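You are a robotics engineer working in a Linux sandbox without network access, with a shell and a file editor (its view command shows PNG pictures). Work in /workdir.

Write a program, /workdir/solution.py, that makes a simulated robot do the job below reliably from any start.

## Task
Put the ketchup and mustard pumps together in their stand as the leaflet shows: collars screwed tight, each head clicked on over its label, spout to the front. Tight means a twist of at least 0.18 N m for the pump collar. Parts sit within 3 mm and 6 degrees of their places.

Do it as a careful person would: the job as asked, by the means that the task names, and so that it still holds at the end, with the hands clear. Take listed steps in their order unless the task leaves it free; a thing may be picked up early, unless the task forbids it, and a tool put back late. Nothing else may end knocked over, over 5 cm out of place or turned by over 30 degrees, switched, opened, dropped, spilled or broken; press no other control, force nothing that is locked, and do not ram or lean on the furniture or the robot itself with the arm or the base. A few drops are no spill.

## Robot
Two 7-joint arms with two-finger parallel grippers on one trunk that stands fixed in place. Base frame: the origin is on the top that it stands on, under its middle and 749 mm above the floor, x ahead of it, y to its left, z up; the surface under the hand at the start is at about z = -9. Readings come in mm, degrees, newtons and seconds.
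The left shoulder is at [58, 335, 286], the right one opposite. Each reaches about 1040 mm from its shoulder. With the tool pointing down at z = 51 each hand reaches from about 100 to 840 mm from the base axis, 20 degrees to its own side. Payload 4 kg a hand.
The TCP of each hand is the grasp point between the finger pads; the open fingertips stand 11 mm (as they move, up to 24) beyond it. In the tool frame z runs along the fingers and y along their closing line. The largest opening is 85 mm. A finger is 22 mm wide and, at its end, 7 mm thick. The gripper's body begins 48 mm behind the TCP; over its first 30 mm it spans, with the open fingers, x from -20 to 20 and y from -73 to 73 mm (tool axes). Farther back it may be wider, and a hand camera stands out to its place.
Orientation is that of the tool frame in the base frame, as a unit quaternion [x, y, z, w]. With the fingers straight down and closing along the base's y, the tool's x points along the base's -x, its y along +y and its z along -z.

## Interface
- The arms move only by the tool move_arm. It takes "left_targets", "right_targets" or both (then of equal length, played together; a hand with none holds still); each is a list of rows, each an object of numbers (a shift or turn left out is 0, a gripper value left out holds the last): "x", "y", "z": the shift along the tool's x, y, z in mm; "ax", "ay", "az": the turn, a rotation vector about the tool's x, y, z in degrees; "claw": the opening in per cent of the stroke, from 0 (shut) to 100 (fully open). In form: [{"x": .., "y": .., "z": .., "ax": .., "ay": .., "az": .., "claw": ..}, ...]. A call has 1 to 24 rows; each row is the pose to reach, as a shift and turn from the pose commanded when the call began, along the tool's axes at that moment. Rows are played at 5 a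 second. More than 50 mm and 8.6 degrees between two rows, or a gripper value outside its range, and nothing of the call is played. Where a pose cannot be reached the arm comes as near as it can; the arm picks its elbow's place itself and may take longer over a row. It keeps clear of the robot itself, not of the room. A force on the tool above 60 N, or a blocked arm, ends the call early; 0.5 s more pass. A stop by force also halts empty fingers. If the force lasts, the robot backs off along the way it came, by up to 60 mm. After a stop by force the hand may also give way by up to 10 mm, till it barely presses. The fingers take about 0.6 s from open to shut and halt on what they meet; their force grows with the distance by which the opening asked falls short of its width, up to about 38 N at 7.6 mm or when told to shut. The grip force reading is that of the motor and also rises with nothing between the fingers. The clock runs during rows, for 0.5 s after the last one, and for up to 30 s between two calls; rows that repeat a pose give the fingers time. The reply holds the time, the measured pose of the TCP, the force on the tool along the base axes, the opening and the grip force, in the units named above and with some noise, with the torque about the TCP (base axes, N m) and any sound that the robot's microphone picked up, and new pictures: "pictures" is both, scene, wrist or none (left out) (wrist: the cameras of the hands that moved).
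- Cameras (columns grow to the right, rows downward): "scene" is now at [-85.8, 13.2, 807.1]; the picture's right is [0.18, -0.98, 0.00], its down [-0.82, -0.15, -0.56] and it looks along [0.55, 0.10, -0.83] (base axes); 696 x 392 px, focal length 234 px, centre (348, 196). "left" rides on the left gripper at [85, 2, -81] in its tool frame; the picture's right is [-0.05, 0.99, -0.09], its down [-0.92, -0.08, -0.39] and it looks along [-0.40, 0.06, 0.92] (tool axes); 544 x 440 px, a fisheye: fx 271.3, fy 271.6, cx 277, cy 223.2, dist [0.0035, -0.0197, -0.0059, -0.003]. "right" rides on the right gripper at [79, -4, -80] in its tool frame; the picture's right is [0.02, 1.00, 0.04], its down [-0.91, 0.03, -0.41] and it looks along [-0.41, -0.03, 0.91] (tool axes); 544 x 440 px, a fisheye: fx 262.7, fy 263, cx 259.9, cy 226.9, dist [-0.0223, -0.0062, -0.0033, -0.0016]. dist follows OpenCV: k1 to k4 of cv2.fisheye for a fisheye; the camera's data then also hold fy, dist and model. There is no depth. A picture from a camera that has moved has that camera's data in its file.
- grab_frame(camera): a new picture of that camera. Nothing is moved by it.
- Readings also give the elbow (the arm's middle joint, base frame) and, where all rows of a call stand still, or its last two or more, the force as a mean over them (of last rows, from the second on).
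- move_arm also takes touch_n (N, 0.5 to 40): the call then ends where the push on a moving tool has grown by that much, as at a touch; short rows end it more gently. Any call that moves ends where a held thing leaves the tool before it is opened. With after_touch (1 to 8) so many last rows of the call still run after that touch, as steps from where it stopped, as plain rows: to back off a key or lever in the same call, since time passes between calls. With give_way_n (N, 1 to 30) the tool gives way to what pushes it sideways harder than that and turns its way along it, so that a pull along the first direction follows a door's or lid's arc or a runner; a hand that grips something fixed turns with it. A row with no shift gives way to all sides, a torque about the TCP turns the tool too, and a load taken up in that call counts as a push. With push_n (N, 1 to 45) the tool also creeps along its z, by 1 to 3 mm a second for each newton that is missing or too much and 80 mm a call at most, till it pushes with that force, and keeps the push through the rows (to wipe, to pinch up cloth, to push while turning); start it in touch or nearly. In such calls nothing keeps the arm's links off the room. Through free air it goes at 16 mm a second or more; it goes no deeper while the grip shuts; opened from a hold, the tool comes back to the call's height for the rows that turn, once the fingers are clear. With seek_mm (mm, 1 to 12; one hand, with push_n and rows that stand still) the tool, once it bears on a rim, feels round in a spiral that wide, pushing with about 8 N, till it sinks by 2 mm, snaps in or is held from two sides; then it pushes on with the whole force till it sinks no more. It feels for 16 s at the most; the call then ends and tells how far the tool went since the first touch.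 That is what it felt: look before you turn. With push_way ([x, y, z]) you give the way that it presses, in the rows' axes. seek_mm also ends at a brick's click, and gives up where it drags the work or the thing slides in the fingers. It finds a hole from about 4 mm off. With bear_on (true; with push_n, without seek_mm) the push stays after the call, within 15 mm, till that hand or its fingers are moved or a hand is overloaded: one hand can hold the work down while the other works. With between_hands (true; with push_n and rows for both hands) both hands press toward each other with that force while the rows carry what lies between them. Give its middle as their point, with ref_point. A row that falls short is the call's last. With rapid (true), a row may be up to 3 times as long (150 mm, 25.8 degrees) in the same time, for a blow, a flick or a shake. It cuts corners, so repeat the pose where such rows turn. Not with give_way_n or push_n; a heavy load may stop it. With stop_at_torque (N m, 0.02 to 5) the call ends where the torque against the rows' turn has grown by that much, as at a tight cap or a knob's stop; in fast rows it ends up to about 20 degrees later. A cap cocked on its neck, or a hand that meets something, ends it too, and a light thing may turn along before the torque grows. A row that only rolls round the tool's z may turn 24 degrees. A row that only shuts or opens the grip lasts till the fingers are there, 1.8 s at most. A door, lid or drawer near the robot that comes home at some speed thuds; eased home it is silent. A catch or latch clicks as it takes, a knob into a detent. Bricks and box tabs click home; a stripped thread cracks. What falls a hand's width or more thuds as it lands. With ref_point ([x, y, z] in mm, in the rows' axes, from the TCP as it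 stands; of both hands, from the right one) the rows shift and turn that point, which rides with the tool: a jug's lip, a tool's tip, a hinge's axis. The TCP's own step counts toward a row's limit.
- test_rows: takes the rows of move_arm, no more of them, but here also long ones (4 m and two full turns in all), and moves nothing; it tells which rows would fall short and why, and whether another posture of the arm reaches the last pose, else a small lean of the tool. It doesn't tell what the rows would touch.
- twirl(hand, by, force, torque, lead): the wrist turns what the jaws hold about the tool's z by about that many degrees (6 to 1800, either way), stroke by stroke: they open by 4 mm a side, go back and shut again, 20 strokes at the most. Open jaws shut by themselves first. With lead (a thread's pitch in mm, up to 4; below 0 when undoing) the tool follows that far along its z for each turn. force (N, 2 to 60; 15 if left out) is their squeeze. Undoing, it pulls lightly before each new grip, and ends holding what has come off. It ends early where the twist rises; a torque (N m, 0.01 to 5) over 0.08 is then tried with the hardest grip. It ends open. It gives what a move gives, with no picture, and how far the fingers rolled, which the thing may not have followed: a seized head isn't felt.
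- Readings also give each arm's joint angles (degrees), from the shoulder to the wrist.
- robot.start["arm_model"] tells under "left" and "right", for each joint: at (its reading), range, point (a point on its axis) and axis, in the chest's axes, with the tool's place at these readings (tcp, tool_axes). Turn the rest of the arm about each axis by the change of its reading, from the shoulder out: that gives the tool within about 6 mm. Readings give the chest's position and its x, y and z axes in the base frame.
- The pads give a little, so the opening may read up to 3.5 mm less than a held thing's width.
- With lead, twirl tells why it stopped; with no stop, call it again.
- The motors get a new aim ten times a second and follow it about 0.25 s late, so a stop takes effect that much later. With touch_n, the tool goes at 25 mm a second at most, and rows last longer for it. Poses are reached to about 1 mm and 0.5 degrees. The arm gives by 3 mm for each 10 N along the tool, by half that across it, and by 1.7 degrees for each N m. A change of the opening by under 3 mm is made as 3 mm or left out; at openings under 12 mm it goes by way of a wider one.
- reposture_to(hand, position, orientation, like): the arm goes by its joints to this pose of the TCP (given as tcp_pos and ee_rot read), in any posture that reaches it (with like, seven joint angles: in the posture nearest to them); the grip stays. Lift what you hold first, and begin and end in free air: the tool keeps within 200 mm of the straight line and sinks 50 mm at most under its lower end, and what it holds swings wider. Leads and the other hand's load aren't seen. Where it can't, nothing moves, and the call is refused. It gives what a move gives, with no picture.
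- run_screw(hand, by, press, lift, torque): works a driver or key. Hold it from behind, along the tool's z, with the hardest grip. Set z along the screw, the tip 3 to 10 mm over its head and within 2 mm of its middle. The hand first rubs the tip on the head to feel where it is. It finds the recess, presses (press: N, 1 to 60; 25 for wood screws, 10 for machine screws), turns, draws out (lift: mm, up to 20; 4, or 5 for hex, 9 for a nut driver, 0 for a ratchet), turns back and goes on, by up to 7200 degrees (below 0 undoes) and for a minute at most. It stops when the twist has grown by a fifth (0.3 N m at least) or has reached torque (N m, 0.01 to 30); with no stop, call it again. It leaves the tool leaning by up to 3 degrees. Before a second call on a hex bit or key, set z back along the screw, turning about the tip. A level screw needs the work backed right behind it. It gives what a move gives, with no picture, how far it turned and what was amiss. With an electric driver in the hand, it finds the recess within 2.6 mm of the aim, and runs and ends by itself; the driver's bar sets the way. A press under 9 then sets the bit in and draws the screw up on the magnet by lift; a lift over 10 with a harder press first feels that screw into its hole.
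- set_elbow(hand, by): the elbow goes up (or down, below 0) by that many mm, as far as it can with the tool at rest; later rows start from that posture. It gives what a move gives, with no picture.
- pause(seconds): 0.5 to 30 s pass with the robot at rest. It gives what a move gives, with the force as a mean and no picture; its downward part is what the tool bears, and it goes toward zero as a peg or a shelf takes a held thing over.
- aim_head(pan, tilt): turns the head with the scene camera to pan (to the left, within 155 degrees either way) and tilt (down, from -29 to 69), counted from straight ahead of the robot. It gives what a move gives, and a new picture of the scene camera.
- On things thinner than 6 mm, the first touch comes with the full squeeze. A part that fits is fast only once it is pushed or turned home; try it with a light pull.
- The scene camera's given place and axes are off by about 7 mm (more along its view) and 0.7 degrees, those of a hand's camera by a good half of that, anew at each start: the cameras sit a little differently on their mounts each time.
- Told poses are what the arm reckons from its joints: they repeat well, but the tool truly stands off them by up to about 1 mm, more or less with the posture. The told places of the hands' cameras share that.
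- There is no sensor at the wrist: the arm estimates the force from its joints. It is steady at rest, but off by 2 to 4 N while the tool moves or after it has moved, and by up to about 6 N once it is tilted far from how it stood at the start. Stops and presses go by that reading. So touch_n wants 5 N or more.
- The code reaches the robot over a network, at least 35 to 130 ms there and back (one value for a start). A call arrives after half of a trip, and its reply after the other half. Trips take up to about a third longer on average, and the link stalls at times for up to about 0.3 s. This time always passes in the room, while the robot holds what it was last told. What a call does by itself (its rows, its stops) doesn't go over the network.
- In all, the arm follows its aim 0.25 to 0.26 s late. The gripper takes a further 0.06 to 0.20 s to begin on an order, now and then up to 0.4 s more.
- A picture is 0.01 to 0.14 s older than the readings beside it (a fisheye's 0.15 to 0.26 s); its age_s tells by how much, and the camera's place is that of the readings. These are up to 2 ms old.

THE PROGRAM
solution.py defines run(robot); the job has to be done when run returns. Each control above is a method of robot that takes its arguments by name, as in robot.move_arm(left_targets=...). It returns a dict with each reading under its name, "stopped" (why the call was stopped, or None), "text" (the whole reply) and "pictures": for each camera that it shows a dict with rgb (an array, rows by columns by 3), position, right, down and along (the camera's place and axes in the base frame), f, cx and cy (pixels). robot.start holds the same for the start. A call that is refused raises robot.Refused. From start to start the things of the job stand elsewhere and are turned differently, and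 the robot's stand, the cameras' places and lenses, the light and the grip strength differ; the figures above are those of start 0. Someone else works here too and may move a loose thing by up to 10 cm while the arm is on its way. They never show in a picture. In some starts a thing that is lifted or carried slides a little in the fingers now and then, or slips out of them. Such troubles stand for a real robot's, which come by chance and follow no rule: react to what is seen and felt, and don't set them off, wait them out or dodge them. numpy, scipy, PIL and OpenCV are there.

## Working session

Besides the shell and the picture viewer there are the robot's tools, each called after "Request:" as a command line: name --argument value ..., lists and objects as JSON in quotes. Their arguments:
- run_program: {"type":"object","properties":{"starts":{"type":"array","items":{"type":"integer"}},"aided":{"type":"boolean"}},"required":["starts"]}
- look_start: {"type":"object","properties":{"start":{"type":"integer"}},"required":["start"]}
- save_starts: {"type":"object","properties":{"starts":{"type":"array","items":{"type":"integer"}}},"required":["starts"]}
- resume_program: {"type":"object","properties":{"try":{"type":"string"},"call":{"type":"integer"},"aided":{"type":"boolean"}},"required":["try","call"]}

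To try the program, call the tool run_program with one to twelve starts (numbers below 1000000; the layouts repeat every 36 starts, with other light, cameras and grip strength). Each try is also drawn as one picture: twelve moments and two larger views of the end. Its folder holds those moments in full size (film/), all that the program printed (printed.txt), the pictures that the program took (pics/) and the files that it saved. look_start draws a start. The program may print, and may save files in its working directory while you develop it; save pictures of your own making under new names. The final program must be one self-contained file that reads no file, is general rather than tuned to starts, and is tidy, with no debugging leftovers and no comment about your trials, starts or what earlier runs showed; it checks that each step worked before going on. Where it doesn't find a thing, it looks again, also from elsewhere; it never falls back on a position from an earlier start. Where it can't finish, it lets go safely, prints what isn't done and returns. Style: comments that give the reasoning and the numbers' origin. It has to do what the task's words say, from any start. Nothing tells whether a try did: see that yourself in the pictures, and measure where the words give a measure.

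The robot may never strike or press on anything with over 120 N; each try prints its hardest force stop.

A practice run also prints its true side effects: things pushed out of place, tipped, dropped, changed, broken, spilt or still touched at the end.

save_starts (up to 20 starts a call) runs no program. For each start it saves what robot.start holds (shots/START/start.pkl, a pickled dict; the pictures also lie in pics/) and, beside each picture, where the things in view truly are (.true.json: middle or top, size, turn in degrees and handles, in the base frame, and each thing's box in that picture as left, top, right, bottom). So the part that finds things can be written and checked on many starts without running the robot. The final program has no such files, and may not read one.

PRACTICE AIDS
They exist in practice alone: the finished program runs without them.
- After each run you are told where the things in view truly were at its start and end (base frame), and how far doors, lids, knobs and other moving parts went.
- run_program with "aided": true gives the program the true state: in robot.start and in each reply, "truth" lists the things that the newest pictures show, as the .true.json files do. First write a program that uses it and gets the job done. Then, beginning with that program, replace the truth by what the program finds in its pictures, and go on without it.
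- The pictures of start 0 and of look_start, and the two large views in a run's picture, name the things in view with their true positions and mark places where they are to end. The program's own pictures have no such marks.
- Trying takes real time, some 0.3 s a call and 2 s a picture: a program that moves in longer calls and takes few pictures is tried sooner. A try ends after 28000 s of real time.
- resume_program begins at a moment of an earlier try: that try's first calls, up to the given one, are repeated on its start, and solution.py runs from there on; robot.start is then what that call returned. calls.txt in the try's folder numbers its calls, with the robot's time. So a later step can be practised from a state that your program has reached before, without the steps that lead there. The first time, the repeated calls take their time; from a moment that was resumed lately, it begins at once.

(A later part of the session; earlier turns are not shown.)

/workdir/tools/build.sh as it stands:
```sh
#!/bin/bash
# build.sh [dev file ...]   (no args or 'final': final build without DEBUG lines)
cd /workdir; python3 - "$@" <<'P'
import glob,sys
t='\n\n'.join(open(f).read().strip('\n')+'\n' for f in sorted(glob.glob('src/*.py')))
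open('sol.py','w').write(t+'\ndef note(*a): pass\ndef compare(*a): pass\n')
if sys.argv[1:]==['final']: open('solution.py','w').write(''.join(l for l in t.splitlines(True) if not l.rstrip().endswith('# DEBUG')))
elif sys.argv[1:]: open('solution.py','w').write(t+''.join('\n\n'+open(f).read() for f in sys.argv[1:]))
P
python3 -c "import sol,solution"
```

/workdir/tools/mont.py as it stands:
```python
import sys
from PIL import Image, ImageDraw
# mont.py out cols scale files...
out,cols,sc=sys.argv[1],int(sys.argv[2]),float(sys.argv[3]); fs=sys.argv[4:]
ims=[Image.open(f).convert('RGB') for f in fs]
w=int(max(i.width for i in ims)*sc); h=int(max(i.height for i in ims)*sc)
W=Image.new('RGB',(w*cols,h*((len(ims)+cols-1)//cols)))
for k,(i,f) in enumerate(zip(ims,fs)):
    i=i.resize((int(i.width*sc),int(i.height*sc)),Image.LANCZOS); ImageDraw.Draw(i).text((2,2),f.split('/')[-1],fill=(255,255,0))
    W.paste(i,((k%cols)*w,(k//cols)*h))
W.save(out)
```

Request:
run_program --starts '[4033,2497,1092,3519,3301,1033]' --aided true

```text
start 4033: the program ran to its end; ended at 1068 s after 723 calls; force stops 0; side effects: none; picture: runs/049_start4033/film.png
truly, at the start (base frame, mm): sauce jar middle [733.0, -331.0, 50.0], turned 132.0 degrees; pump lid middle [650.0, -268.0, 14.0], turned 122.0 degrees; pump barrel middle [680.0, -12.0, 57.0], turned -133.0 degrees; pump spring middle [656.0, -53.0, 27.0], turned 55.0 degrees; pump plunger middle [739.0, -209.0, 49.0], turned 75.0 degrees; sauce jar middle [215.0, 214.0, 50.0], turned -38.0 degrees; pump lid middle [303.0, 144.0, 14.0], turned -32.0 degrees; pump barrel middle [464.0, 171.0, 57.0], turned 101.0 degrees; pump spring middle [380.0, 105.0, 27.0], turned 44.0 degrees; pump plunger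 middle [297.0, 255.0, 49.0], turned -20.0 degrees; pump collar middle [757.0, -154.0, 14.0], turned 111.0 degrees; ketchup pump head middle [811.0, -223.0, 19.0], turned 148.0 degrees; pump collar middle [377.0, 280.0, 14.0], turned -11.0 degrees; mustard pump head middle [287.0, 322.0, 19.0], turned 139.0 degrees; mustard pump tray middle [295.0, 227.0, 11.0], turned 139.0 degrees; sauce pump stand middle [457.0, -41.0, 27.0], turned 134.0 degrees
truly, at the end (base frame, mm): sauce jar middle [492.0, -76.0, 53.0], turned 134.0 degrees; pump lid middle [491.0, -76.0, 109.0], turned 135.0 degrees; pump plunger middle [492.0, -76.0, 126.0], turned 59.0 degrees; sauce jar middle [423.0, -5.0, 53.0], turned -46.0 degrees; pump lid middle [423.0, -5.0, 109.0], turned -45.0 degrees; pump plunger middle [424.0, -4.0, 126.0], turned -34.0 degrees; pump collar middle [423.0, -5.0, 125.0], turned 110.0 degrees; ketchup pump head middle [520.0, -49.0, 178.0], turned 134.0 degrees; pump collar middle [491.0, -76.0, 125.0], turned -112.0 degrees; mustard pump head middle [452.0, 23.0, 178.0], turned 134.0 degrees; sauce pump leaflet middle [461.0, -387.0, 120.0], turned 122.0 degrees
Setback: the collar is not where it should be.
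Both pumps are put together.

start 2497: the program ran to its end; ended at 1101 s after 736 calls; force stops 0; side effects: none; picture: runs/049_start2497/film.png
truly, at the start (base frame, mm): sauce jar middle [477.0, -300.0, 45.0], turned 93.0 degrees; pump lid middle [486.0, -199.0, 9.0], turned 80.0 degrees; pump barrel middle [502.0, -406.0, 52.0], turned -178.0 degrees; pump spring middle [525.0, -102.0, 22.0], turned 56.0 degrees; pump plunger middle [587.0, -268.0, 45.0], turned 99.0 degrees; sauce jar middle [487.0, 365.0, 45.0], turned 80.0 degrees; pump lid middle [490.0, 268.0, 9.0], turned -102.0 degrees; pump barrel middle [658.0, 456.0, 52.0], turned 163.0 degrees; pump spring middle [521.0, 165.0, 22.0], turned -4.0 degrees; pump plunger middle [591.0, 314.0, 45.0], turned -128.0 degrees; pump collar middle [659.0, -113.0, 5.0], turned 128.0 degrees; ketchup pump head middle [606.0, -337.0, 14.0], turned 84.0 degrees; pump collar middle [648.0, 293.0, 9.0], turned -153.0 degrees; mustard pump head middle [622.0, 378.0, 14.0], turned 86.0 degrees; sauce pump stand middle [497.0, 28.0, 22.0], turned 91.0 degrees; sauce pump leaflet middle [266.0, -316.0, 122.0], turned 86.0 degrees
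truly, at the end (base frame, mm): sauce jar middle [497.0, -21.0, 48.0], turned 91.0 degrees; pump lid middle [496.0, -21.0, 103.0], turned 91.0 degrees; pump plunger middle [497.0, -21.0, 120.0], turned 129.0 degrees; sauce jar middle [497.0, 76.0, 48.0], turned 91.0 degrees; pump lid middle [496.0, 76.0, 103.0], turned -89.0 degrees; pump plunger middle [497.0, 76.0, 120.0], turned -165.0 degrees; pump collar middle [496.0, 76.0, 118.0], turned -15.0 degrees; ketchup pump head middle [536.0, -21.0, 170.0], turned 90.0 degrees; pump collar middle [496.0, -21.0, 118.0], turned 38.0 degrees; mustard pump head middle [534.0, 76.0, 171.0], turned 90.0 degrees; sauce pump leaflet middle [266.0, -316.0, 122.0], turned 86.0 degrees
Both pumps are put together.

start 1092: the program ran to its end; ended at 1113 s after 773 calls; force stops 0; side effects: none; picture: runs/049_start1092/film.png
truly, at the start (base frame, mm): sauce jar middle [660.0, -321.0, 46.0], turned -34.0 degrees; pump lid middle [471.0, -186.0, 5.0], turned 135.0 degrees; pump barrel middle [539.0, -113.0, 53.0], turned 121.0 degrees; pump spring middle [641.0, -5.0, 22.0], turned -69.0 degrees; pump plunger middle [679.0, -186.0, 45.0], turned -110.0 degrees; sauce jar middle [165.0, 158.0, 46.0], turned 124.0 degrees; pump lid middle [260.0, 121.0, 9.0], turned 135.0 degrees; pump barrel middle [377.0, 170.0, 53.0], turned 169.0 degrees; pump spring middle [367.0, 258.0, 26.0], turned 117.0 degrees; pump plunger middle [260.0, 227.0, 45.0], turned -107.0 degrees; pump collar middle [717.0, -141.0, 9.0], turned -139.0 degrees; ketchup pump head middle [767.0, -224.0, 14.0], turned 142.0 degrees; pump collar middle [314.0, 280.0, 9.0], turned -102.0 degrees; mustard pump head middle [216.0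, 285.0, 14.0], turned 149.0 degrees; sauce pump stand middle [407.0, -37.0, 22.0], turned 136.0 degrees; mustard pump tray middle [240.0, 193.0, 7.0], turned 149.0 degrees
truly, at the end (base frame, mm): sauce jar middle [372.0, -2.0, 49.0], turned -44.0 degrees; pump lid middle [441.0, -72.0, 105.0], turned 136.0 degrees; pump plunger middle [442.0, -72.0, 122.0], turned -103.0 degrees; sauce jar middle [442.0, -72.0, 49.0], turned 136.0 degrees; pump lid middle [371.0, -3.0, 105.0], turned 136.0 degrees; pump plunger middle [371.0, -2.0, 122.0], turned -119.0 degrees; pump collar middle [371.0, -3.0, 120.0], turned 121.0 degrees; ketchup pump head middle [470.0, -44.0, 173.0], turned 135.0 degrees; pump collar middle [441.0, -72.0, 120.0], turned 80.0 degrees; mustard pump head middle [398.0, 25.0, 174.0], turned 136.0 degrees; sauce pump leaflet middle [424.0, -486.0, 117.0], turned 129.0 degrees
Both pumps are put together.

start 3519: the program ran to its end; ended at 1119 s after 770 calls; force stops 0; side effects: none; picture: runs/049_start3519/film.png
truly, at the start (base frame, mm): sauce jar middle [453.0, -215.0, 43.0], turned -79.0 degrees; pump lid middle [450.0, -88.0, 7.0], turned -84.0 degrees; pump barrel middle [586.0, -111.0, 54.0], turned 79.0 degrees; pump spring middle [458.0, -9.0, 20.0], turned 95.0 degrees; pump plunger middle [562.0, -147.0, 42.0], turned 132.0 degrees; sauce jar middle [502.0, 457.0, 43.0], turned -91.0 degrees; pump lid middle [508.0, 363.0, 7.0], turned -91.0 degrees; pump barrel middle [532.0, 561.0, 50.0], turned 166.0 degrees; pump spring middle [657.0, 274.0, 20.0], turned -145.0 degrees; pump plunger middle [612.0, 415.0, 42.0], turned -45.0 degrees; pump collar middle [592.0, -185.0, 7.0], turned 7.0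 degrees; ketchup pump head middle [448.0, -311.0, 4.0], turned -65.0 degrees; pump collar middle [663.0, 410.0, 7.0], turned 12.0 degrees; mustard pump head middle [637.0, 481.0, 12.0], turned 91.0 degrees; sauce pump leaflet middle [215.0, -62.0, 119.0], turned 97.0 degrees; mustard pump tray middle [573.0, 414.0, 5.0], turned 91.0 degrees
truly, at the end (base frame, mm): sauce jar middle [493.0, 85.0, 46.0], turned -94.0 degrees; pump lid middle [493.0, 85.0, 100.0], turned -94.0 degrees; pump plunger middle [493.0, 85.0, 117.0], turned 158.0 degrees; sauce jar middle [501.0, 182.0, 46.0], turned -94.0 degrees; pump lid middle [501.0, 183.0, 100.0], turned -94.0 degrees; pump plunger middle [501.0, 183.0, 117.0], turned -72.0 degrees; pump collar middle [501.0, 183.0, 115.0], turned -123.0 degrees; ketchup pump head middle [531.0, 83.0, 167.0], turned 86.0 degrees; pump collar middle [493.0, 85.0, 115.0], turned 58.0 degrees; mustard pump head middle [539.0, 180.0, 167.0], turned 86.0 degrees; mustard pump tray middle [573.0, 415.0, 5.0], turned 91.0 degrees
Setback: the collar is not where it should be.
Both pumps are put together.

start 3301: the program ran to its end; ended at 1077 s after 739 calls; force stops 0; side effects: none; picture: runs/049_start3301/film.png
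truly, at the start (base frame, mm): sauce jar middle [471.0, -167.0, 53.0], turned -67.0 degrees; pump lid middle [416.0, -45.0, 17.0], turned 113.0 degrees; pump barrel middle [454.0, 45.0, 60.0], turned 30.0 degrees; pump spring middle [374.0, -188.0, 30.0], turned 25.0 degrees; pump plunger middle [517.0, -71.0, 52.0], turned 36.0 degrees; sauce jar middle [457.0, 579.0, 53.0], turned 75.0 degrees; pump lid middle [454.0, 495.0, 17.0], turned 77.0 degrees; pump barrel middle [641.0, 357.0, 60.0], turned -163.0 degrees; pump spring middle [366.0, 575.0, 30.0], turned 88.0 degrees; pump plunger middle [554.0, 506.0, 52.0], turned -178.0 degrees; pump collar middle [606.0, -61.0, 17.0], turned 111.0 degrees; ketchup pump head middle [596.0, -123.0, 22.0], turned 113.0 degrees; pump collar middle [569.0, 355.0, 13.0], turned -65.0 degrees; mustard pump head middle [589.0, 570.0, 22.0], turned 82.0 degrees; sauce pump leaflet middle [197.0, -28.0, 128.0], turned 80.0 degrees; mustard pump tray middle [514.0, 512.0, 14.0], turned 83.0 degrees
truly, at the end (base frame, mm): sauce jar middle [463.0, 138.0, 56.0], turned -92.0 degrees; pump lid middle [463.0, 138.0, 112.0], turned 88.0 degrees; pump plunger middle [463.0, 138.0, 129.0], turned 75.0 degrees; sauce jar middle [466.0, 237.0, 56.0], turned 88.0 degrees; pump lid middle [465.0, 237.0, 112.0], turned 88.0 degrees; pump plunger middle [466.0, 237.0, 129.0], turned 150.0 degrees; pump collar middle [463.0, 138.0, 128.0], turned -104.0 degrees; ketchup pump head middle [502.0, 136.0, 181.0], turned 88.0 degrees; pump collar middle [465.0, 237.0, 128.0], turned 24.0 degrees; mustard pump head middle [505.0, 236.0, 180.0], turned 88.0 degrees; mustard pump tray middle [514.0, 511.0, 14.0], turned 82.0 degrees
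Both pumps are put together.

start 1033: the program ran to its end; ended at 1134 s after 766 calls; force stops 0; side effects: none; picture: runs/049_start1033/film.png
truly, at the start (base frame, mm): sauce jar middle [471.0, -167.0, 53.0], turned -67.0 degrees; pump lid middle [416.0, -45.0, 17.0], turned 113.0 degrees; pump barrel middle [454.0, 45.0, 60.0], turned 30.0 degrees; pump spring middle [374.0, -188.0, 30.0], turned 25.0 degrees; pump plunger middle [517.0, -71.0, 52.0], turned 36.0 degrees; sauce jar middle [457.0, 579.0, 53.0], turned 75.0 degrees; pump lid middle [454.0, 495.0, 17.0], turned 77.0 degrees; pump barrel middle [641.0, 357.0, 60.0], turned -163.0 degrees; pump spring middle [366.0, 575.0, 30.0], turned 88.0 degrees; pump plunger middle [554.0, 506.0, 52.0], turned -178.0 degrees; pump collar middle [606.0, -61.0, 17.0], turned 111.0 degrees; ketchup pump head middle [596.0, -123.0, 22.0], turned 113.0 degrees; pump collar middle [569.0, 355.0, 13.0], turned -65.0 degrees; mustard pump head middle [589.0, 570.0, 22.0], turned 82.0 degrees; sauce pump leaflet middle [197.0, -28.0, 128.0], turned 80.0 degrees; mustard pump tray middle [514.0, 512.0, 14.0], turned 83.0 degrees
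truly, at the end (base frame, mm): sauce jar middle [463.0, 138.0, 56.0], turned -92.0 degrees; pump lid middle [462.0, 137.0, 112.0], turned 88.0 degrees; pump plunger middle [463.0, 137.0, 129.0], turned 68.0 degrees; sauce jar middle [466.0, 237.0, 56.0], turned 88.0 degrees; pump lid middle [465.0, 236.0, 112.0], turned 88.0 degrees; pump plunger middle [465.0, 237.0, 129.0], turned 151.0 degrees; pump collar middle [465.0, 236.0, 128.0], turned -71.0 degrees; ketchup pump head middle [502.0, 136.0, 181.0], turned 88.0 degrees; pump collar middle [462.0, 137.0, 128.0], turned -16.0 degrees; mustard pump head middle [505.0, 236.0, 181.0], turned 88.0 degrees; mustard pump tray middle [514.0, 512.0, 14.0], turned 83.0 degrees
Setback: the left arm did not get through: stopped in row 5 (left hand): the held thing left the tool; the commanded pose is now the measured one.
Both pumps are put together.
```

```bash
cd /workdir && tools/build.sh final; for d in runs/049_*; do echo -n "${d#runs/} "; grep -h -E "CENTRED|ASKEW" $d/log.txt | sed -E 's/ *ASKEW/A/; s/ *CENTRED(.*)/C\1 |/; s/[][ ]//g' | awk -F, '{printf "%s,%s%s ", $1,$2,($4~/\|/?" |":"")}'; echo; done; python3 tools/final_off.py 049 -v | cut -c1-150
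```

```text
049_start1033 A1.7,0.9 C0.6,-0.3 | A3.1,0.6 A3.2,0.2 C0.8,-1.1 | 
049_start1092 A1.9,0.5 A1.9,-0.3 C0.1,-0.2 | A2.5,-1.5 A1.7,-1.1 C0.9,-0.7 | 
049_start2497 A2.4,-0.4 C0.6,-0.6 | A3.0,0.2 A2.0,0.5 C0.5,-1.1 | 
049_start3301 A2.3,1.8 A1.8,0.9 C1.3,0.5 | A2.5,-0.2 C1.1,-0.8 | 
049_start3519 A1.9,0.3 A1.6,0.7 C1.3,0.8 | A2.1,-1.0 A1.9,-0.2 C0.8,-0.6 | 
049_start4033 C1.4,0.1 | A2.2,-0.0 C1.4,0.2 | 
49_start1033 sc 1.012 stand moved [0. 0.] 0.0 heads [array([0.8, 0.1, 2. , 0. ]), array([0.3, 0.6, 2. , 0. ])] [36.0, 111.0, 28.0]
49_start1092 sc 1.019 stand moved [0. 0.] 0.0 heads [array([ 0.5, -0.1,  3. , -1. ]), array([ 0.2, -0.6,  2. ,  0. ])] [36.0, 111.0, 28.0]
49_start2497 sc 0.996 stand moved [0. 0.] 0.0 heads [array([ 0.8, -0.7,  3. , -1. ]), array([ 0.5, -1.6,  1. , -1. ])] [35.0, 109.0, 27.0]
49_start3301 sc 1.012 stand moved [0. 0.] 0.0 heads [array([0.8, 0.1, 2. , 0. ]), array([0.3, 0.6, 2. , 0. ])] [36.0, 111.0, 28.0]
49_start3519 sc 0.991 stand moved [0. 0.] 0.0 heads [array([0.3, 1.2, 2. , 0. ]), array([1.5, 1.1, 1. , 0. ])] [35.0, 109.0, 27.0]
49_start4033 sc 1.016 stand moved [0. 0.] 0.0 heads [array([1.7, 0.5, 1. , 0. ]), array([ 2.8, -0.5,  1. ,  0. ])] [36.0, 111.0, 28.0]
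        forward lateral outward z tilt yaw
jar      12 mean [-0.1  0.2 -0.4 55.5  0.   0. ] sd [0.7 0.6 0.4 0.3 0.  0. ] r max 1.3, >3: 0
lid      12 mean [ -0.7   0.2  -0.4 110.6   0.    0.2] sd [0.9 0.8 0.7 0.3 0.  0.4] r max 2.1, >3: 0
barrel   12 mean [-0.8  0.3 -0.3 75.2  0.   2.9] sd [ 1.   0.7  0.7  0.4  0.  45.1] r max 2.1, >3: 0
spring   12 mean [ -0.8   0.4  -0.5  49.7   0.  -27.2] sd [ 1.3  0.9  0.9  0.5  0.  53.4] r max 3.0, >3: 1
plunger  12 mean [ -0.    0.2  -0.1 127.4   1.3  -4.2] sd [ 1.   0.6  0.6  0.3  0.5 54.8] r max 2.0, >3: 0
collar   12 mean [ -0.7   0.2  -0.4 125.9   0.  -14.7] sd [ 0.9  0.8  0.7  0.3  0.  46.6] r max 2.1, >3: 0
head     12 mean [  0.9   0.1  -0.1 178.3   1.8  -0.2] sd [0.7 0.8 0.8 0.5 0.7 0.4] r max 2.8, >3: 0
```

```bash
cd /workdir && tools/build.sh final && cp solution.py solution_050.py; awk 'length>120' solution.py | wc -l; grep -nE "DEBUG|note\(|compare\(|truth|open\(|pickle|harness" solution.py; diff solution_044.py solution.py
```

```text
0
1865c1865,1867
<         for share in (0.5, 0.6, 0.75, 1):   # of the 3 mm and 6 degrees allowed; the camera judges to about 0.5 mm
---
>         # share: of the 3 mm and 6 degrees allowed; the camera judges to about 0.5 mm.
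>         # beyond: the arm may end 1 mm short of so small a move, so later tries aim past the place.
>         for share, beyond in ((0.5, 0), (0.55, 0.7), (0.6, 1), (0.6, 1.3), (0.7, 1.5), (0.85, 1.5)):
1876c1878,1879
<                 self.arm.feel(seat @ head.pose.inverse() @ tool, 0.7)   # by touch, so as not to drag the stand along
---
>                 goal = seat.shifted(beyond * unit(seat.pos - head.pose.pos))
>                 self.arm.feel(goal @ head.pose.inverse() @ tool, 0.7)   # by touch, so as not to drag the stand along
```

Request:
run_program --starts '[5762,5874,5985,6096,6207,6318,6429,6541,6652,6762,6871,6982]'

```text
start 5762: the program ran to its end; ended at 1054 s after 733 calls; force stops 0; side effects: none; picture: runs/050_start5762/film.png
truly, at the start (base frame, mm): sauce jar middle [461.0, -156.0, 46.0], turned 63.0 degrees; pump lid middle [489.0, -56.0, 9.0], turned 64.0 degrees; pump barrel middle [647.0, 14.0, 53.0], turned 64.0 degrees; pump spring middle [592.0, -94.0, 26.0], turned 174.0 degrees; pump plunger middle [617.0, -210.0, 45.0], turned -116.0 degrees; sauce jar middle [468.0, 509.0, 46.0], turned -79.0 degrees; pump lid middle [481.0, 424.0, 9.0], turned -86.0 degrees; pump barrel middle [670.0, 322.0, 53.0], turned -91.0 degrees; pump spring middle [509.0, 326.0, 22.0], turned 165.0 degrees; pump plunger middle [572.0, 464.0, 45.0], turned -15.0 degrees; pump collar middle [645.0, -107.0, 9.0], turned -91.0 degrees; ketchup pump head middle [591.0, -183.0, 14.0], turned 82.0 degrees; pump collar middle [620.0, 463.0, 9.0], turned -74.0 degrees; mustard pump head middle [517.0, 607.0, 6.0], turned -114.0 degrees; sauce pump leaflet middle [231.0, -59.0, 123.0], turned 86.0 degrees; mustard pump tray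 middle [532.0, 463.0, 6.0], turned 91.0 degrees
truly, at the end (base frame, mm): sauce jar middle [489.0, 136.0, 49.0], turned 89.0 degrees; pump lid middle [489.0, 136.0, 105.0], turned 90.0 degrees; pump plunger middle [489.0, 137.0, 122.0], turned -91.0 degrees; sauce jar middle [490.0, 235.0, 49.0], turned -90.0 degrees; pump lid middle [489.0, 235.0, 105.0], turned -90.0 degrees; pump plunger middle [490.0, 235.0, 122.0], turned -46.0 degrees; pump collar middle [489.0, 136.0, 120.0], turned -51.0 degrees; ketchup pump head middle [528.0, 136.0, 173.0], turned 90.0 degrees; pump collar middle [489.0, 235.0, 120.0], turned -28.0 degrees; mustard pump head middle [529.0, 234.0, 173.0], turned 89.0 degrees; mustard pump tray middle [532.0, 463.0, 6.0], turned 91.0 degrees
Both pumps are put together.

start 5874: the program ran to its end; ended at 1758 s after 1176 calls; force stops 0; side effects: none; picture: runs/050_start5874/film.png
truly, at the start (base frame, mm): sauce jar middle [495.0, -343.0, 50.0], turned -107.0 degrees; pump lid middle [538.0, -232.0, 16.0], turned -110.0 degrees; pump barrel middle [557.0, -152.0, 57.0], turned -171.0 degrees; pump spring middle [406.0, -216.0, 28.0], turned -124.0 degrees; pump plunger middle [619.0, -298.0, 49.0], turned 130.0 degrees; sauce jar middle [466.0, 346.0, 50.0], turned -75.0 degrees; pump lid middle [506.0, 242.0, 16.0], turned -96.0 degrees; pump barrel middle [481.0, 438.0, 57.0], turned -74.0 degrees; pump spring middle [371.0, 268.0, 28.0], turned 120.0 degrees; pump plunger middle [560.0, 304.0, 49.0], turned -17.0 degrees; pump collar middle [666.0, -329.0, 16.0], turned -58.0 degrees; ketchup pump head middle [620.0, -389.0, 20.0], turned 74.0 degrees; pump collar middle [613.0, 328.0,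 16.0], turned 151.0 degrees; mustard pump head middle [591.0, 368.0, 20.0], turned 104.0 degrees; mustard pump tray middle [546.0, 291.0, 13.0], turned 104.0 degrees; sauce pump stand middle [486.0, 6.0, 28.0], turned 94.0 degrees
truly, at the end (base frame, mm): sauce jar middle [489.0, -40.0, 53.0], turned -86.0 degrees; pump lid middle [538.0, -232.0, 16.0], turned -110.0 degrees; pump barrel middle [557.0, -152.0, 57.0], turned -171.0 degrees; pump spring middle [406.0, -216.0, 28.0], turned -124.0 degrees; pump plunger middle [618.0, -298.0, 49.0], turned 130.0 degrees; sauce jar middle [466.0, 346.0, 50.0], turned -75.0 degrees; pump lid middle [506.0, 242.0, 16.0], turned -96.0 degrees; pump barrel middle [481.0, 438.0, 57.0], turned -74.0 degrees; pump spring middle [371.0, 268.0, 28.0], turned 120.0 degrees; pump plunger middle [560.0, 304.0, 49.0], turned -17.0 degrees; pump collar middle [666.0, -329.0, 16.0], turned -58.0 degrees; ketchup pump head middle [620.0, -389.0, 20.0], turned 74.0 degrees; pump collar middle [613.0, 328.0, 16.0], turned 151.0 degrees; mustard pump head middle [591.0, 368.0, 20.0], turned 104.0 degrees; sauce pump leaflet middle [259.0, -310.0, 125.0], turned 105.0 degrees
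Setback: no jar is in sight and in reach.
Setback: no jar is in sight and in reach.
Setback: no jar is in sight and in reach.
Setback: no jar is in sight and in reach.
Setback: no jar is in sight and in reach.
Setback: no jar is in sight and in reach.
Setback: no jar is in sight and in reach.
Setback: no jar is in sight and in reach.
Setback: no jar is in sight and in reach.
Setback: no jar is in sight and in reach.
Not done: building in the mustard pump's jar; building in the ketchup pump's lid; building in the mustard pump's lid; building in the ketchup pump's barrel; building in the mustard pump's barrel; building in the ketchup pump's spring; building in the mustard pump's spring; building in the ketchup pump's plunger; building in the mustard pump's plunger; building in the ketchup pump's collar; building in the mustard pump's collar; building in the ketchup pump's head; building in the mustard pump's head; setting the mustard head straight; setting the ketchup head straight.

start 5985: the program ran to its end; ended at 1059 s after 737 calls; force stops 0; side effects: none; picture: runs/050_start5985/film.png
truly, at the start (base frame, mm): sauce jar middle [481.0, -181.0, 44.0], turned -103.0 degrees; pump lid middle [480.0, -75.0, 9.0], turned 54.0 degrees; pump barrel middle [652.0, 38.0, 50.0], turned -43.0 degrees; pump spring middle [588.0, -92.0, 25.0], turned 42.0 degrees; pump plunger middle [560.0, -149.0, 43.0], turned -178.0 degrees; sauce jar middle [464.0, 502.0, 44.0], turned 90.0 degrees; pump lid middle [481.0, 405.0, 9.0], turned -92.0 degrees; pump barrel middle [528.0, 592.0, 50.0], turned 167.0 degrees; pump spring middle [569.0, 441.0, 25.0], turned 83.0 degrees; pump plunger middle [593.0, 413.0, 43.0], turned -108.0 degrees; pump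 collar middle [614.0, -154.0, 9.0], turned 179.0 degrees; ketchup pump head middle [555.0, -244.0, 9.0], turned -31.0 degrees; pump collar middle [628.0, 453.0, 9.0], turned -23.0 degrees; mustard pump head middle [594.0, 505.0, 14.0], turned 91.0 degrees; sauce pump leaflet middle [177.0, -40.0, 124.0], turned 94.0 degrees; mustard pump tray middle [532.0, 441.0, 7.0], turned 91.0 degrees
truly, at the end (base frame, mm): sauce jar middle [494.0, 130.0, 47.0], turned -90.0 degrees; pump lid middle [492.0, 223.0, 99.0], turned 90.0 degrees; pump plunger middle [493.0, 223.0, 115.0], turned -149.0 degrees; sauce jar middle [493.0, 223.0, 47.0], turned 90.0 degrees; pump lid middle [494.0, 130.0, 99.0], turned -89.0 degrees; pump plunger middle [494.0, 130.0, 115.0], turned -136.0 degrees; pump collar middle [494.0, 130.0, 114.0], turned 54.0 degrees; ketchup pump head middle [531.0, 130.0, 164.0], turned 91.0 degrees; pump collar middle [492.0, 223.0, 114.0], turned 180.0 degrees; mustard pump head middle [529.0, 223.0, 164.0], turned 90.0 degrees; mustard pump tray middle [532.0, 441.0, 7.0], turned 91.0 degrees
Setback: the lid is not where it should be.
Both pumps are put together.

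start 6096: the program ran to its end; ended at 1087 s after 760 calls; force stops 0; side effects: none; picture: runs/050_start6096/film.png
truly, at the start (base frame, mm): sauce jar middle [660.0, -321.0, 46.0], turned -34.0 degrees; pump lid middle [471.0, -186.0, 5.0], turned 135.0 degrees; pump barrel middle [539.0, -113.0, 53.0], turned 121.0 degrees; pump spring middle [641.0, -5.0, 22.0], turned -69.0 degrees; pump plunger middle [679.0, -186.0, 45.0], turned -110.0 degrees; sauce jar middle [165.0, 158.0, 46.0], turned 124.0 degrees; pump lid middle [260.0, 121.0, 9.0], turned 135.0 degrees; pump barrel middle [377.0, 170.0, 53.0], turned 169.0 degrees; pump spring middle [367.0, 258.0, 26.0], turned 117.0 degrees; pump plunger middle [260.0, 227.0, 45.0], turned -107.0 degrees; pump collar middle [717.0, -141.0, 9.0], turned -139.0 degrees; ketchup pump head middle [767.0, -224.0, 14.0], turned 142.0 degrees; pump collar middle [314.0, 280.0, 9.0], turned -102.0 degrees; mustard pump head middle [216.0, 285.0, 14.0], turned 149.0 degrees; sauce pump leaflet middle [424.0, -486.0, 117.0], turned 129.0 degrees; mustard pump tray middle [240.0, 193.0, 7.0], turned 149.0 degrees
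truly, at the end (base frame, mm): sauce jar middle [371.0, -2.0, 49.0], turned -44.0 degrees; pump lid middle [441.0, -72.0, 105.0], turned 136.0 degrees; pump plunger middle [441.0, -71.0, 122.0], turned -97.0 degrees; sauce jar middle [442.0, -72.0, 49.0], turned 136.0 degrees; pump lid middle [371.0, -2.0, 105.0], turned 136.0 degrees; pump plunger middle [371.0, -2.0, 122.0], turned -120.0 degrees; pump collar middle [371.0, -2.0, 120.0], turned 124.0 degrees; ketchup pump head middle [469.0, -44.0, 174.0], turned 135.0 degrees; pump collar middle [441.0, -72.0, 120.0], turned 76.0 degrees; mustard pump head middle [399.0, 26.0, 173.0], turned 136.0 degrees; sauce pump leaflet middle [424.0, -486.0, 117.0], turned 129.0 degrees
Setback: the left arm did not get through: stopped in row 5 (left hand): the held thing left the tool; the commanded pose is now the measured one.
Both pumps are put together.

start 6207: the program ran to its end; ended at 1345 s after 956 calls; force stops 0; side effects: none; picture: runs/050_start6207/film.png
truly, at the start (base frame, mm): sauce jar middle [655.0, -334.0, 50.0], turned -38.0 degrees; pump lid middle [596.0, -249.0, 14.0], turned -32.0 degrees; pump barrel middle [819.0, -319.0, 57.0], turned -54.0 degrees; pump plunger middle [670.0, -234.0, 49.0], turned 159.0 degrees; sauce jar middle [213.0, 191.0, 50.0], turned -61.0 degrees; pump lid middle [291.0, 137.0, 14.0], turned 119.0 degrees; pump barrel middle [433.0, 182.0, 57.0], turned -153.0 degrees; pump spring middle [474.0, 140.0, 27.0], turned 79.0 degrees; pump plunger middle [308.0, 219.0, 49.0], turned -133.0 degrees; pump collar middle [725.0, -203.0, 14.0], turned -157.0 degrees; ketchup pump head middle [758.0, -256.0, 19.0], turned 135.0 degrees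; pump collar middle [376.0, 260.0, 14.0], turned -41.0 degrees; mustard pump head middle [245.0, 307.0, 13.0], turned 56.0 degrees; sauce pump leaflet middle [418.0, -431.0, 123.0], turned 120.0 degrees; sauce pump stand middle [434.0, -73.0, 27.0], turned 135.0 degrees; mustard pump tray middle [293.0, 211.0, 12.0], turned 138.0 degrees
truly, at the end (base frame, mm): sauce jar middle [468.0, -108.0, 53.0], turned -45.0 degrees; pump lid middle [467.0, -108.0, 107.0], turned -45.0 degrees; pump plunger middle [467.0, -108.0, 123.0], turned 179.0 degrees; sauce jar middle [399.0, -40.0, 53.0], turned -45.0 degrees; pump lid middle [398.0, -40.0, 107.0], turned 135.0 degrees; pump plunger middle [398.0, -39.0, 123.0], turned -148.0 degrees; pump collar middle [467.0, -108.0, 122.0], turned -101.0 degrees; ketchup pump head middle [493.0, -81.0, 170.0], turned 135.0 degrees; pump collar middle [398.0, -40.0, 122.0], turned -161.0 degrees; mustard pump head middle [424.0, -12.0, 173.0], turned 136.0 degrees; sauce pump leaflet middle [418.0, -431.0, 123.0], turned 120.0 degrees
Setback: the collar is not where it should be.
Setback: the ketchup head stays 3 mm off its place.
Setback: the ketchup head stays 3 mm off its place.
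Both pumps are put together.

start 6318: the program ran to its end; ended at 1107 s after 775 calls; force stops 0; side effects: none; picture: runs/050_start6318/film.png
truly, at the start (base frame, mm): sauce jar middle [478.0, -72.0, 44.0], turned 84.0 degrees; pump lid middle [470.0, 3.0, 10.0], turned -90.0 degrees; pump barrel middle [506.0, 106.0, 51.0], turned -50.0 degrees; pump spring middle [385.0, -49.0, 22.0], turned 145.0 degrees; pump plunger middle [557.0, 455.0, 43.0], turned -78.0 degrees; sauce jar middle [409.0, 562.0, 44.0], turned -83.0 degrees; pump lid middle [427.0, 451.0, 10.0], turned 107.0 degrees; pump barrel middle [446.0, 677.0, 51.0], turned -38.0 degrees; pump spring middle [557.0, -10.0, 25.0], turned -151.0 degrees; pump plunger middle [513.0, 494.0, 43.0], turned -136.0 degrees; pump collar middle [634.0, -31.0, 10.0], turned 66.0 degrees; ketchup pump head middle [559.0, -176.0, 6.0], turned -68.0 degrees; pump collar middle [576.0, 514.0, 10.0], turned -69.0 degrees; mustard pump head middle [532.0, 584.0, 14.0], turned 97.0 degrees; sauce pump leaflet middle [197.0, 9.0, 125.0], turned 84.0 degrees; mustard pump tray middle [478.0, 513.0, 7.0], turned 97.0 degrees
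truly, at the end (base frame, mm): sauce jar middle [458.0, 199.0, 47.0], turned 88.0 degrees; pump lid middle [458.0, 200.0, 100.0], turned -92.0 degrees; pump plunger middle [459.0, 200.0, 116.0], turned -109.0 degrees; sauce jar middle [462.0, 292.0, 47.0], turned -93.0 degrees; pump lid middle [462.0, 292.0, 100.0], turned 87.0 degrees; pump plunger middle [462.0, 293.0, 116.0], turned -166.0 degrees; pump collar middle [462.0, 292.0, 114.0], turned 174.0 degrees; ketchup pump head middle [495.0, 198.0, 163.0], turned 87.0 degrees; pump collar middle [458.0, 200.0, 114.0], turned -18.0 degrees; mustard pump head middle [499.0, 291.0, 164.0], turned 88.0 degrees; mustard pump tray middle [477.0, 513.0, 7.0], turned 97.0 degrees
Setback: the lid is not where it should be.
Both pumps are put together.

start 6429: the program ran to its end; ended at 1103 s after 742 calls; force stops 0; side effects: none; picture: runs/050_start6429/film.png
truly, at the start (base frame, mm): sauce jar middle [615.0, -319.0, 45.0], turned -58.0 degrees; pump lid middle [573.0, -231.0, 10.0], turned -50.0 degrees; pump barrel middle [630.0, -89.0, 52.0], turned 18.0 degrees; pump spring middle [673.0, -263.0, 26.0], turned -50.0 degrees; pump plunger middle [673.0, -228.0, 44.0], turned 74.0 degrees; sauce jar middle [170.0, 183.0, 45.0], turned -53.0 degrees; pump lid middle [230.0, 102.0, 10.0], turned -94.0 degrees; pump barrel middle [285.0, 15.0, 52.0], turned -39.0 degrees; pump spring middle [199.0, 296.0, 22.0], turned -62.0 degrees; pump plunger middle [286.0, 198.0, 44.0], turned -110.0 degrees; pump collar middle [730.0, -214.0, 10.0], turned 138.0 degrees; ketchup pump head middle [771.0, -333.0, 6.0], turned 123.0 degrees; pump collar middle [349.0, 219.0, 10.0], turned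 73.0 degrees; mustard pump head middle [268.0, 266.0, 15.0], turned 127.0 degrees; sauce pump leaflet middle [336.0, -467.0, 125.0], turned 146.0 degrees; mustard pump tray middle [256.0, 175.0, 7.0], turned 127.0 degrees
truly, at the end (base frame, mm): sauce jar middle [425.0, -127.0, 48.0], turned -56.0 degrees; pump lid middle [425.0, -126.0, 102.0], turned -56.0 degrees; pump plunger middle [371.0, -48.0, 119.0], turned 113.0 degrees; sauce jar middle [371.0, -47.0, 48.0], turned -56.0 degrees; pump lid middle [371.0, -48.0, 102.0], turned -56.0 degrees; pump barrel middle [371.0, -48.0, 67.0], turned -36.0 degrees; pump plunger middle [425.0, -126.0, 119.0], turned -134.0 degrees; pump collar middle [371.0, -48.0, 117.0], turned -119.0 degrees; ketchup pump head middle [456.0, -105.0, 169.0], turned 124.0 degrees; pump collar middle [425.0, -126.0, 117.0], turned 162.0 degrees; mustard pump head middle [402.0, -26.0, 169.0], turned 125.0 degrees; sauce pump leaflet middle [336.0, -467.0, 125.0], turned 146.0 degrees
Setback: the lid is not where it should be.
Both pumps are put together.

start 6541: the program ran to its end; ended at 1036 s after 749 calls; force stops 0; side effects: none; picture: runs/050_start6541/film.png
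truly, at the start (base frame, mm): sauce jar middle [471.0, -167.0, 53.0], turned -67.0 degrees; pump lid middle [416.0, -45.0, 17.0], turned 113.0 degrees; pump barrel middle [454.0, 45.0, 60.0], turned 30.0 degrees; pump spring middle [374.0, -188.0, 30.0], turned 25.0 degrees; pump plunger middle [517.0, -71.0, 52.0], turned 36.0 degrees; sauce jar middle [457.0, 579.0, 53.0], turned 75.0 degrees; pump lid middle [454.0, 495.0, 17.0], turned 77.0 degrees; pump barrel middle [641.0, 357.0, 60.0], turned -163.0 degrees; pump spring middle [366.0, 575.0, 30.0], turned 88.0 degrees; pump plunger middle [554.0, 506.0, 52.0], turned -178.0 degrees; pump collar middle [606.0, -61.0, 17.0], turned 111.0 degrees; ketchup pump head middle [596.0, -123.0, 22.0], turned 113.0 degrees; pump collar middle [569.0, 355.0, 13.0], turned -65.0 degrees; mustard pump head middle [589.0, 570.0, 22.0], turned 82.0 degrees; sauce pump leaflet middle [197.0, -28.0, 128.0], turned 80.0 degrees; ketchup pump tray middle [508.0, -86.0, 14.0], turned 113.0 degrees
truly, at the end (base frame, mm): sauce jar middle [463.0, 138.0, 56.0], turned -91.0 degrees; pump lid middle [463.0, 138.0, 112.0], turned 89.0 degrees; pump plunger middle [463.0, 138.0, 129.0], turned 68.0 degrees; sauce jar middle [466.0, 237.0, 56.0], turned 89.0 degrees; pump lid middle [466.0, 237.0, 112.0], turned 89.0 degrees; pump plunger middle [466.0, 237.0, 129.0], turned 151.0 degrees; pump collar middle [466.0, 237.0, 128.0], turned -76.0 degrees; ketchup pump head middle [502.0, 137.0, 180.0], turned 89.0 degrees; pump collar middle [463.0, 138.0, 128.0], turned -8.0 degrees; mustard pump head middle [505.0, 236.0, 181.0], turned 88.0 degrees; mustard pump tray middle [514.0, 512.0, 14.0], turned 83.0 degrees
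Both pumps are put together.

start 6652: the program ran to its end; ended at 1049 s after 720 calls; force stops 0; side effects: none; picture: runs/050_start6652/film.png
truly, at the start (base frame, mm): sauce jar middle [429.0, -172.0, 51.0], turned -98.0 degrees; pump lid middle [443.0, -71.0, 15.0], turned 43.0 degrees; pump barrel middle [669.0, -130.0, 57.0], turned -169.0 degrees; pump spring middle [393.0, 26.0, 27.0], turned -2.0 degrees; pump plunger middle [539.0, -129.0, 50.0], turned 15.0 degrees; sauce jar middle [508.0, 494.0, 51.0], turned -89.0 degrees; pump lid middle [509.0, 402.0, 15.0], turned -77.0 degrees; pump barrel middle [386.0, 405.0, 57.0], turned 95.0 degrees; pump spring middle [546.0, 583.0, 27.0], turned -68.0 degrees; pump plunger middle [599.0, 459.0, 50.0], turned -109.0 degrees; pump collar middle [631.0, 15.0, 11.0], turned 24.0 degrees; ketchup pump head middle [555.0, -198.0, 20.0], turned 82.0 degrees; pump collar middle [650.0, 433.0, 15.0], turned 127.0 degrees; mustard pump head middle [636.0, 504.0, 20.0], turned 91.0 degrees; sauce pump leaflet middle [176.0, -53.0, 126.0], turned 94.0 degrees; mustard pump tray middle [573.0, 437.0, 12.0], turned 91.0 degrees
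truly, at the end (base frame, mm): sauce jar middle [482.0, 134.0, 53.0], turned -96.0 degrees; pump lid middle [491.0, 230.0, 108.0], turned 84.0 degrees; pump plunger middle [491.0, 230.0, 124.0], turned 39.0 degrees; sauce jar middle [491.0, 230.0, 53.0], turned -96.0 degrees; pump lid middle [481.0, 135.0, 108.0], turned -96.0 degrees; pump plunger middle [482.0, 134.0, 124.0], turned -146.0 degrees; pump collar middle [491.0, 230.0, 123.0], turned -110.0 degrees; ketchup pump head middle [520.0, 130.0, 175.0], turned 84.0 degrees; pump collar middle [481.0, 135.0, 123.0], turned -36.0 degrees; mustard pump head middle [530.0, 226.0, 174.0], turned 84.0 degrees; mustard pump tray middle [573.0, 437.0, 12.0], turned 91.0 degrees
Both pumps are put together.

start 6762: the program ran to its end; ended at 1094 s after 741 calls; force stops 0; side effects: none; picture: runs/050_start6762/film.png
truly, at the start (base frame, mm): sauce jar middle [786.0, -307.0, 43.0], turned 135.0 degrees; pump lid middle [528.0, -165.0, 9.0], turned -47.0 degrees; pump barrel middle [582.0, -294.0, 54.0], turned -128.0 degrees; pump spring middle [719.0, -186.0, 28.0], turned 9.0 degrees; pump plunger middle [581.0, -195.0, 46.0], turned -138.0 degrees; sauce jar middle [137.0, 263.0, 43.0], turned 146.0 degrees; pump lid middle [289.0, 135.0, 13.0], turned -48.0 degrees; pump barrel middle [377.0, 99.0, 54.0], turned 152.0 degrees; pump spring middle [447.0, 175.0, 25.0], turned 50.0 degrees; pump plunger middle [323.0, 267.0, 46.0], turned 143.0 degrees; pump collar middle [756.0, -114.0, 13.0], turned -31.0 degrees; ketchup pump head middle [788.0, -191.0, 17.0], turned 135.0 degrees; pump collar middle [371.0, 288.0, 13.0], turned 164.0 degrees; mustard pump head middle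 [295.0, 302.0, 17.0], turned 135.0 degrees; mustard pump tray middle [296.0, 213.0, 10.0], turned 135.0 degrees; sauce pump stand middle [466.0, -18.0, 25.0], turned 134.0 degrees
truly, at the end (base frame, mm): sauce jar middle [433.0, 16.0, 50.0], turned 134.0 degrees; pump lid middle [497.0, -51.0, 102.0], turned -46.0 degrees; pump plunger middle [497.0, -51.0, 118.0], turned -123.0 degrees; sauce jar middle [498.0, -51.0, 50.0], turned 134.0 degrees; pump lid middle [432.0, 16.0, 102.0], turned -46.0 degrees; pump plunger middle [433.0, 16.0, 118.0], turned 128.0 degrees; pump collar middle [432.0, 16.0, 117.0], turned 137.0 degrees; ketchup pump head middle [523.0, -25.0, 167.0], turned 135.0 degrees; pump collar middle [497.0, -51.0, 117.0], turned -65.0 degrees; mustard pump head middle [459.0, 42.0, 166.0], turned 134.0 degrees; sauce pump leaflet middle [461.0, -446.0, 123.0], turned 142.0 degrees
Both pumps are put together.

start 6871: the program ran to its end; ended at 1114 s after 701 calls; force stops 0; side effects: none; picture: runs/050_start6871/film.png
truly, at the start (base frame, mm): sauce jar middle [679.0, -295.0, 47.0], turned -44.0 degrees; pump lid middle [622.0, -222.0, 13.0], turned -63.0 degrees; pump barrel middle [523.0, -188.0, 53.0], turned -30.0 degrees; pump spring middle [489.0, -252.0, 25.0], turned 131.0 degrees; pump plunger middle [707.0, -186.0, 46.0], turned -172.0 degrees; sauce jar middle [106.0, 212.0, 47.0], turned -47.0 degrees; pump lid middle [168.0, 156.0, 13.0], turned 130.0 degrees; pump barrel middle [277.0, 86.0, 53.0], turned 61.0 degrees; pump spring middle [428.0, 183.0, 25.0], turned -26.0 degrees; pump plunger middle [231.0, 220.0, 46.0], turned -36.0 degrees; pump collar middle [702.0, -101.0, 13.0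], turned -80.0 degrees; ketchup pump head middle [770.0, -212.0, 18.0], turned 136.0 degrees; pump collar middle [247.0, 269.0, 13.0], turned 175.0 degrees; mustard pump head middle [192.0, 301.0, 17.0], turned 133.0 degrees; sauce pump stand middle [421.0, -53.0, 25.0], turned 131.0 degrees; sauce pump leaflet middle [408.0, -462.0, 120.0], turned 118.0 degrees
truly, at the end (base frame, mm): sauce jar middle [392.0, -18.0, 50.0], turned -49.0 degrees; pump lid middle [451.0, -89.0, 101.0], turned -48.0 degrees; pump plunger middle [451.0, -88.0, 117.0], turned -162.0 degrees; sauce jar middle [451.0, -88.0, 50.0], turned -48.0 degrees; pump lid middle [392.0, -18.0, 101.0], turned 132.0 degrees; pump plunger middle [393.0, -18.0, 117.0], turned -52.0 degrees; pump collar middle [392.0, -18.0, 116.0], turned -98.0 degrees; ketchup pump head middle [479.0, -64.0, 165.0], turned 131.0 degrees; pump collar middle [451.0, -89.0, 116.0], turned 100.0 degrees; mustard pump head middle [419.0, 5.0, 166.0], turned 131.0 degrees; sauce pump leaflet middle [408.0, -462.0, 120.0], turned 118.0 degrees
Both pumps are put together.

start 6982: the program ran to its end; ended at 1109 s after 768 calls; force stops 0; side effects: none; picture: runs/050_start6982/film.png
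truly, at the start (base frame, mm): sauce jar middle [692.0, -353.0, 46.0], turned -51.0 degrees; pump lid middle [581.0, -206.0, 14.0], turned -74.0 degrees; pump barrel middle [509.0, -136.0, 57.0], turned -43.0 degrees; pump spring middle [465.0, -176.0, 26.0], turned 140.0 degrees; pump plunger middle [673.0, -160.0, 49.0], turned 90.0 degrees; sauce jar middle [157.0, 206.0, 50.0], turned -37.0 degrees; pump lid middle [232.0, 164.0, 14.0], turned -30.0 degrees; pump barrel middle [360.0, 153.0, 57.0], turned -88.0 degrees; pump spring middle [147.0, 331.0, 26.0], turned -111.0 degrees; pump plunger middle [266.0, 254.0, 49.0], turned -6.0 degrees; pump collar middle [712.0, -138.0, 14.0], turned -170.0 degrees; ketchup pump head middle [739.0, -189.0, 19.0], turned 135.0 degrees; pump collar middle [315.0, 304.0, 14.0], turned -113.0 degrees; mustard pump head middle [228.0, 315.0, 19.0], turned 143.0 degrees; sauce pump leaflet middle [470.0, -424.0, 128.0], turned 144.0 degrees; sauce pump stand middle [410.0, -19.0, 26.0], turned 138.0 degrees
truly, at the end (base frame, mm): sauce jar middle [373.0, 14.0, 53.0], turned -42.0 degrees; pump lid middle [372.0, 13.0, 108.0], turned -42.0 degrees; pump barrel middle [372.0, 14.0, 72.0], turned -28.0 degrees; pump plunger middle [446.0, -52.0, 125.0], turned 110.0 degrees; sauce jar middle [446.0, -52.0, 53.0], turned -42.0 degrees; pump lid middle [445.0, -52.0, 108.0], turned -42.0 degrees; pump plunger middle [372.0, 14.0, 124.0], turned -28.0 degrees; pump collar middle [372.0, 13.0, 123.0], turned -159.0 degrees; ketchup pump head middle [471.0, -22.0, 174.0], turned 139.0 degrees; pump collar middle [445.0, -52.0, 123.0], turned 48.0 degrees; mustard pump head middle [398.0, 42.0, 175.0], turned 138.0 degrees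; sauce pump leaflet middle [470.0, -424.0, 128.0], turned 144.0 degrees
Setback: the collar is not where it should be.
Both pumps are put together.
```

```bash
cd /workdir; ls tools; P=runs/050_start5874/pics; ls $P | grep png | sort -n | head -20 | tr '\n' ' '; Q=runs/050_start6207/pics; echo; ls $Q | grep png | sort -n | tail -62 | tr '\n' ' '; python3 tools/mont.py /tmp/m.png 3 0.9 $(ls $P/0[1-9]*_left.png | head -6)
```

```text
brief.sh
build.sh
cam0.py
camstats.py
crops.py
data.py
dims.py
ed.py
end.py
ends.py
endtruth.py
fallen.py
final_off.py
findtest.py
grouptest.py
hb.sh
headbias.py
hist_off.py
lg.sh
lib0.py
mont.py
neartest.py
plantest.py
pr.sh
refind.py
replay.py
slides.py
stat.py
supports.py
tab.py
tones.py
yellow.py
000_left.png 000_right.png 000_scene.png 015_left.png 018_left.png 022_left.png 025_left.png 029_left.png 032_left.png 036_left.png 039_left.png 043_left.png 046_left.png 050_left.png 053_left.png 057_left.png 063_right.png 066_right.png 070_right.png 073_right.png 
662_right.png 665_right.png 670_right.png 680_right.png 683_right.png 690_left.png 693_left.png 705_left.png 708_left.png 722_left.png 725_left.png 730_left.png 741_left.png 744_left.png 749_left.png 750_left.png 761_left.png 762_left.png 773_left.png 774_left.png 777_left.png 778_left.png 789_left.png 790_left.png 802_left.png 803_left.png 814_left.png 815_left.png 826_left.png 827_left.png 838_left.png 839_left.png 853_left.png 856_left.png 859_left.png 862_left.png 867_left.png 868_left.png 879_left.png 880_left.png 891_left.png 892_left.png 904_left.png 905_left.png 916_left.png 917_left.png 928_left.png 929_left.png 942_left.png 945_left.png 948_left.png 951_left.png 957_left.png 958_left.png 969_left.png 970_left.png 981_left.png 982_left.png 993_left.png 994_left.png 1005_left.png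 1006_left.png 
```

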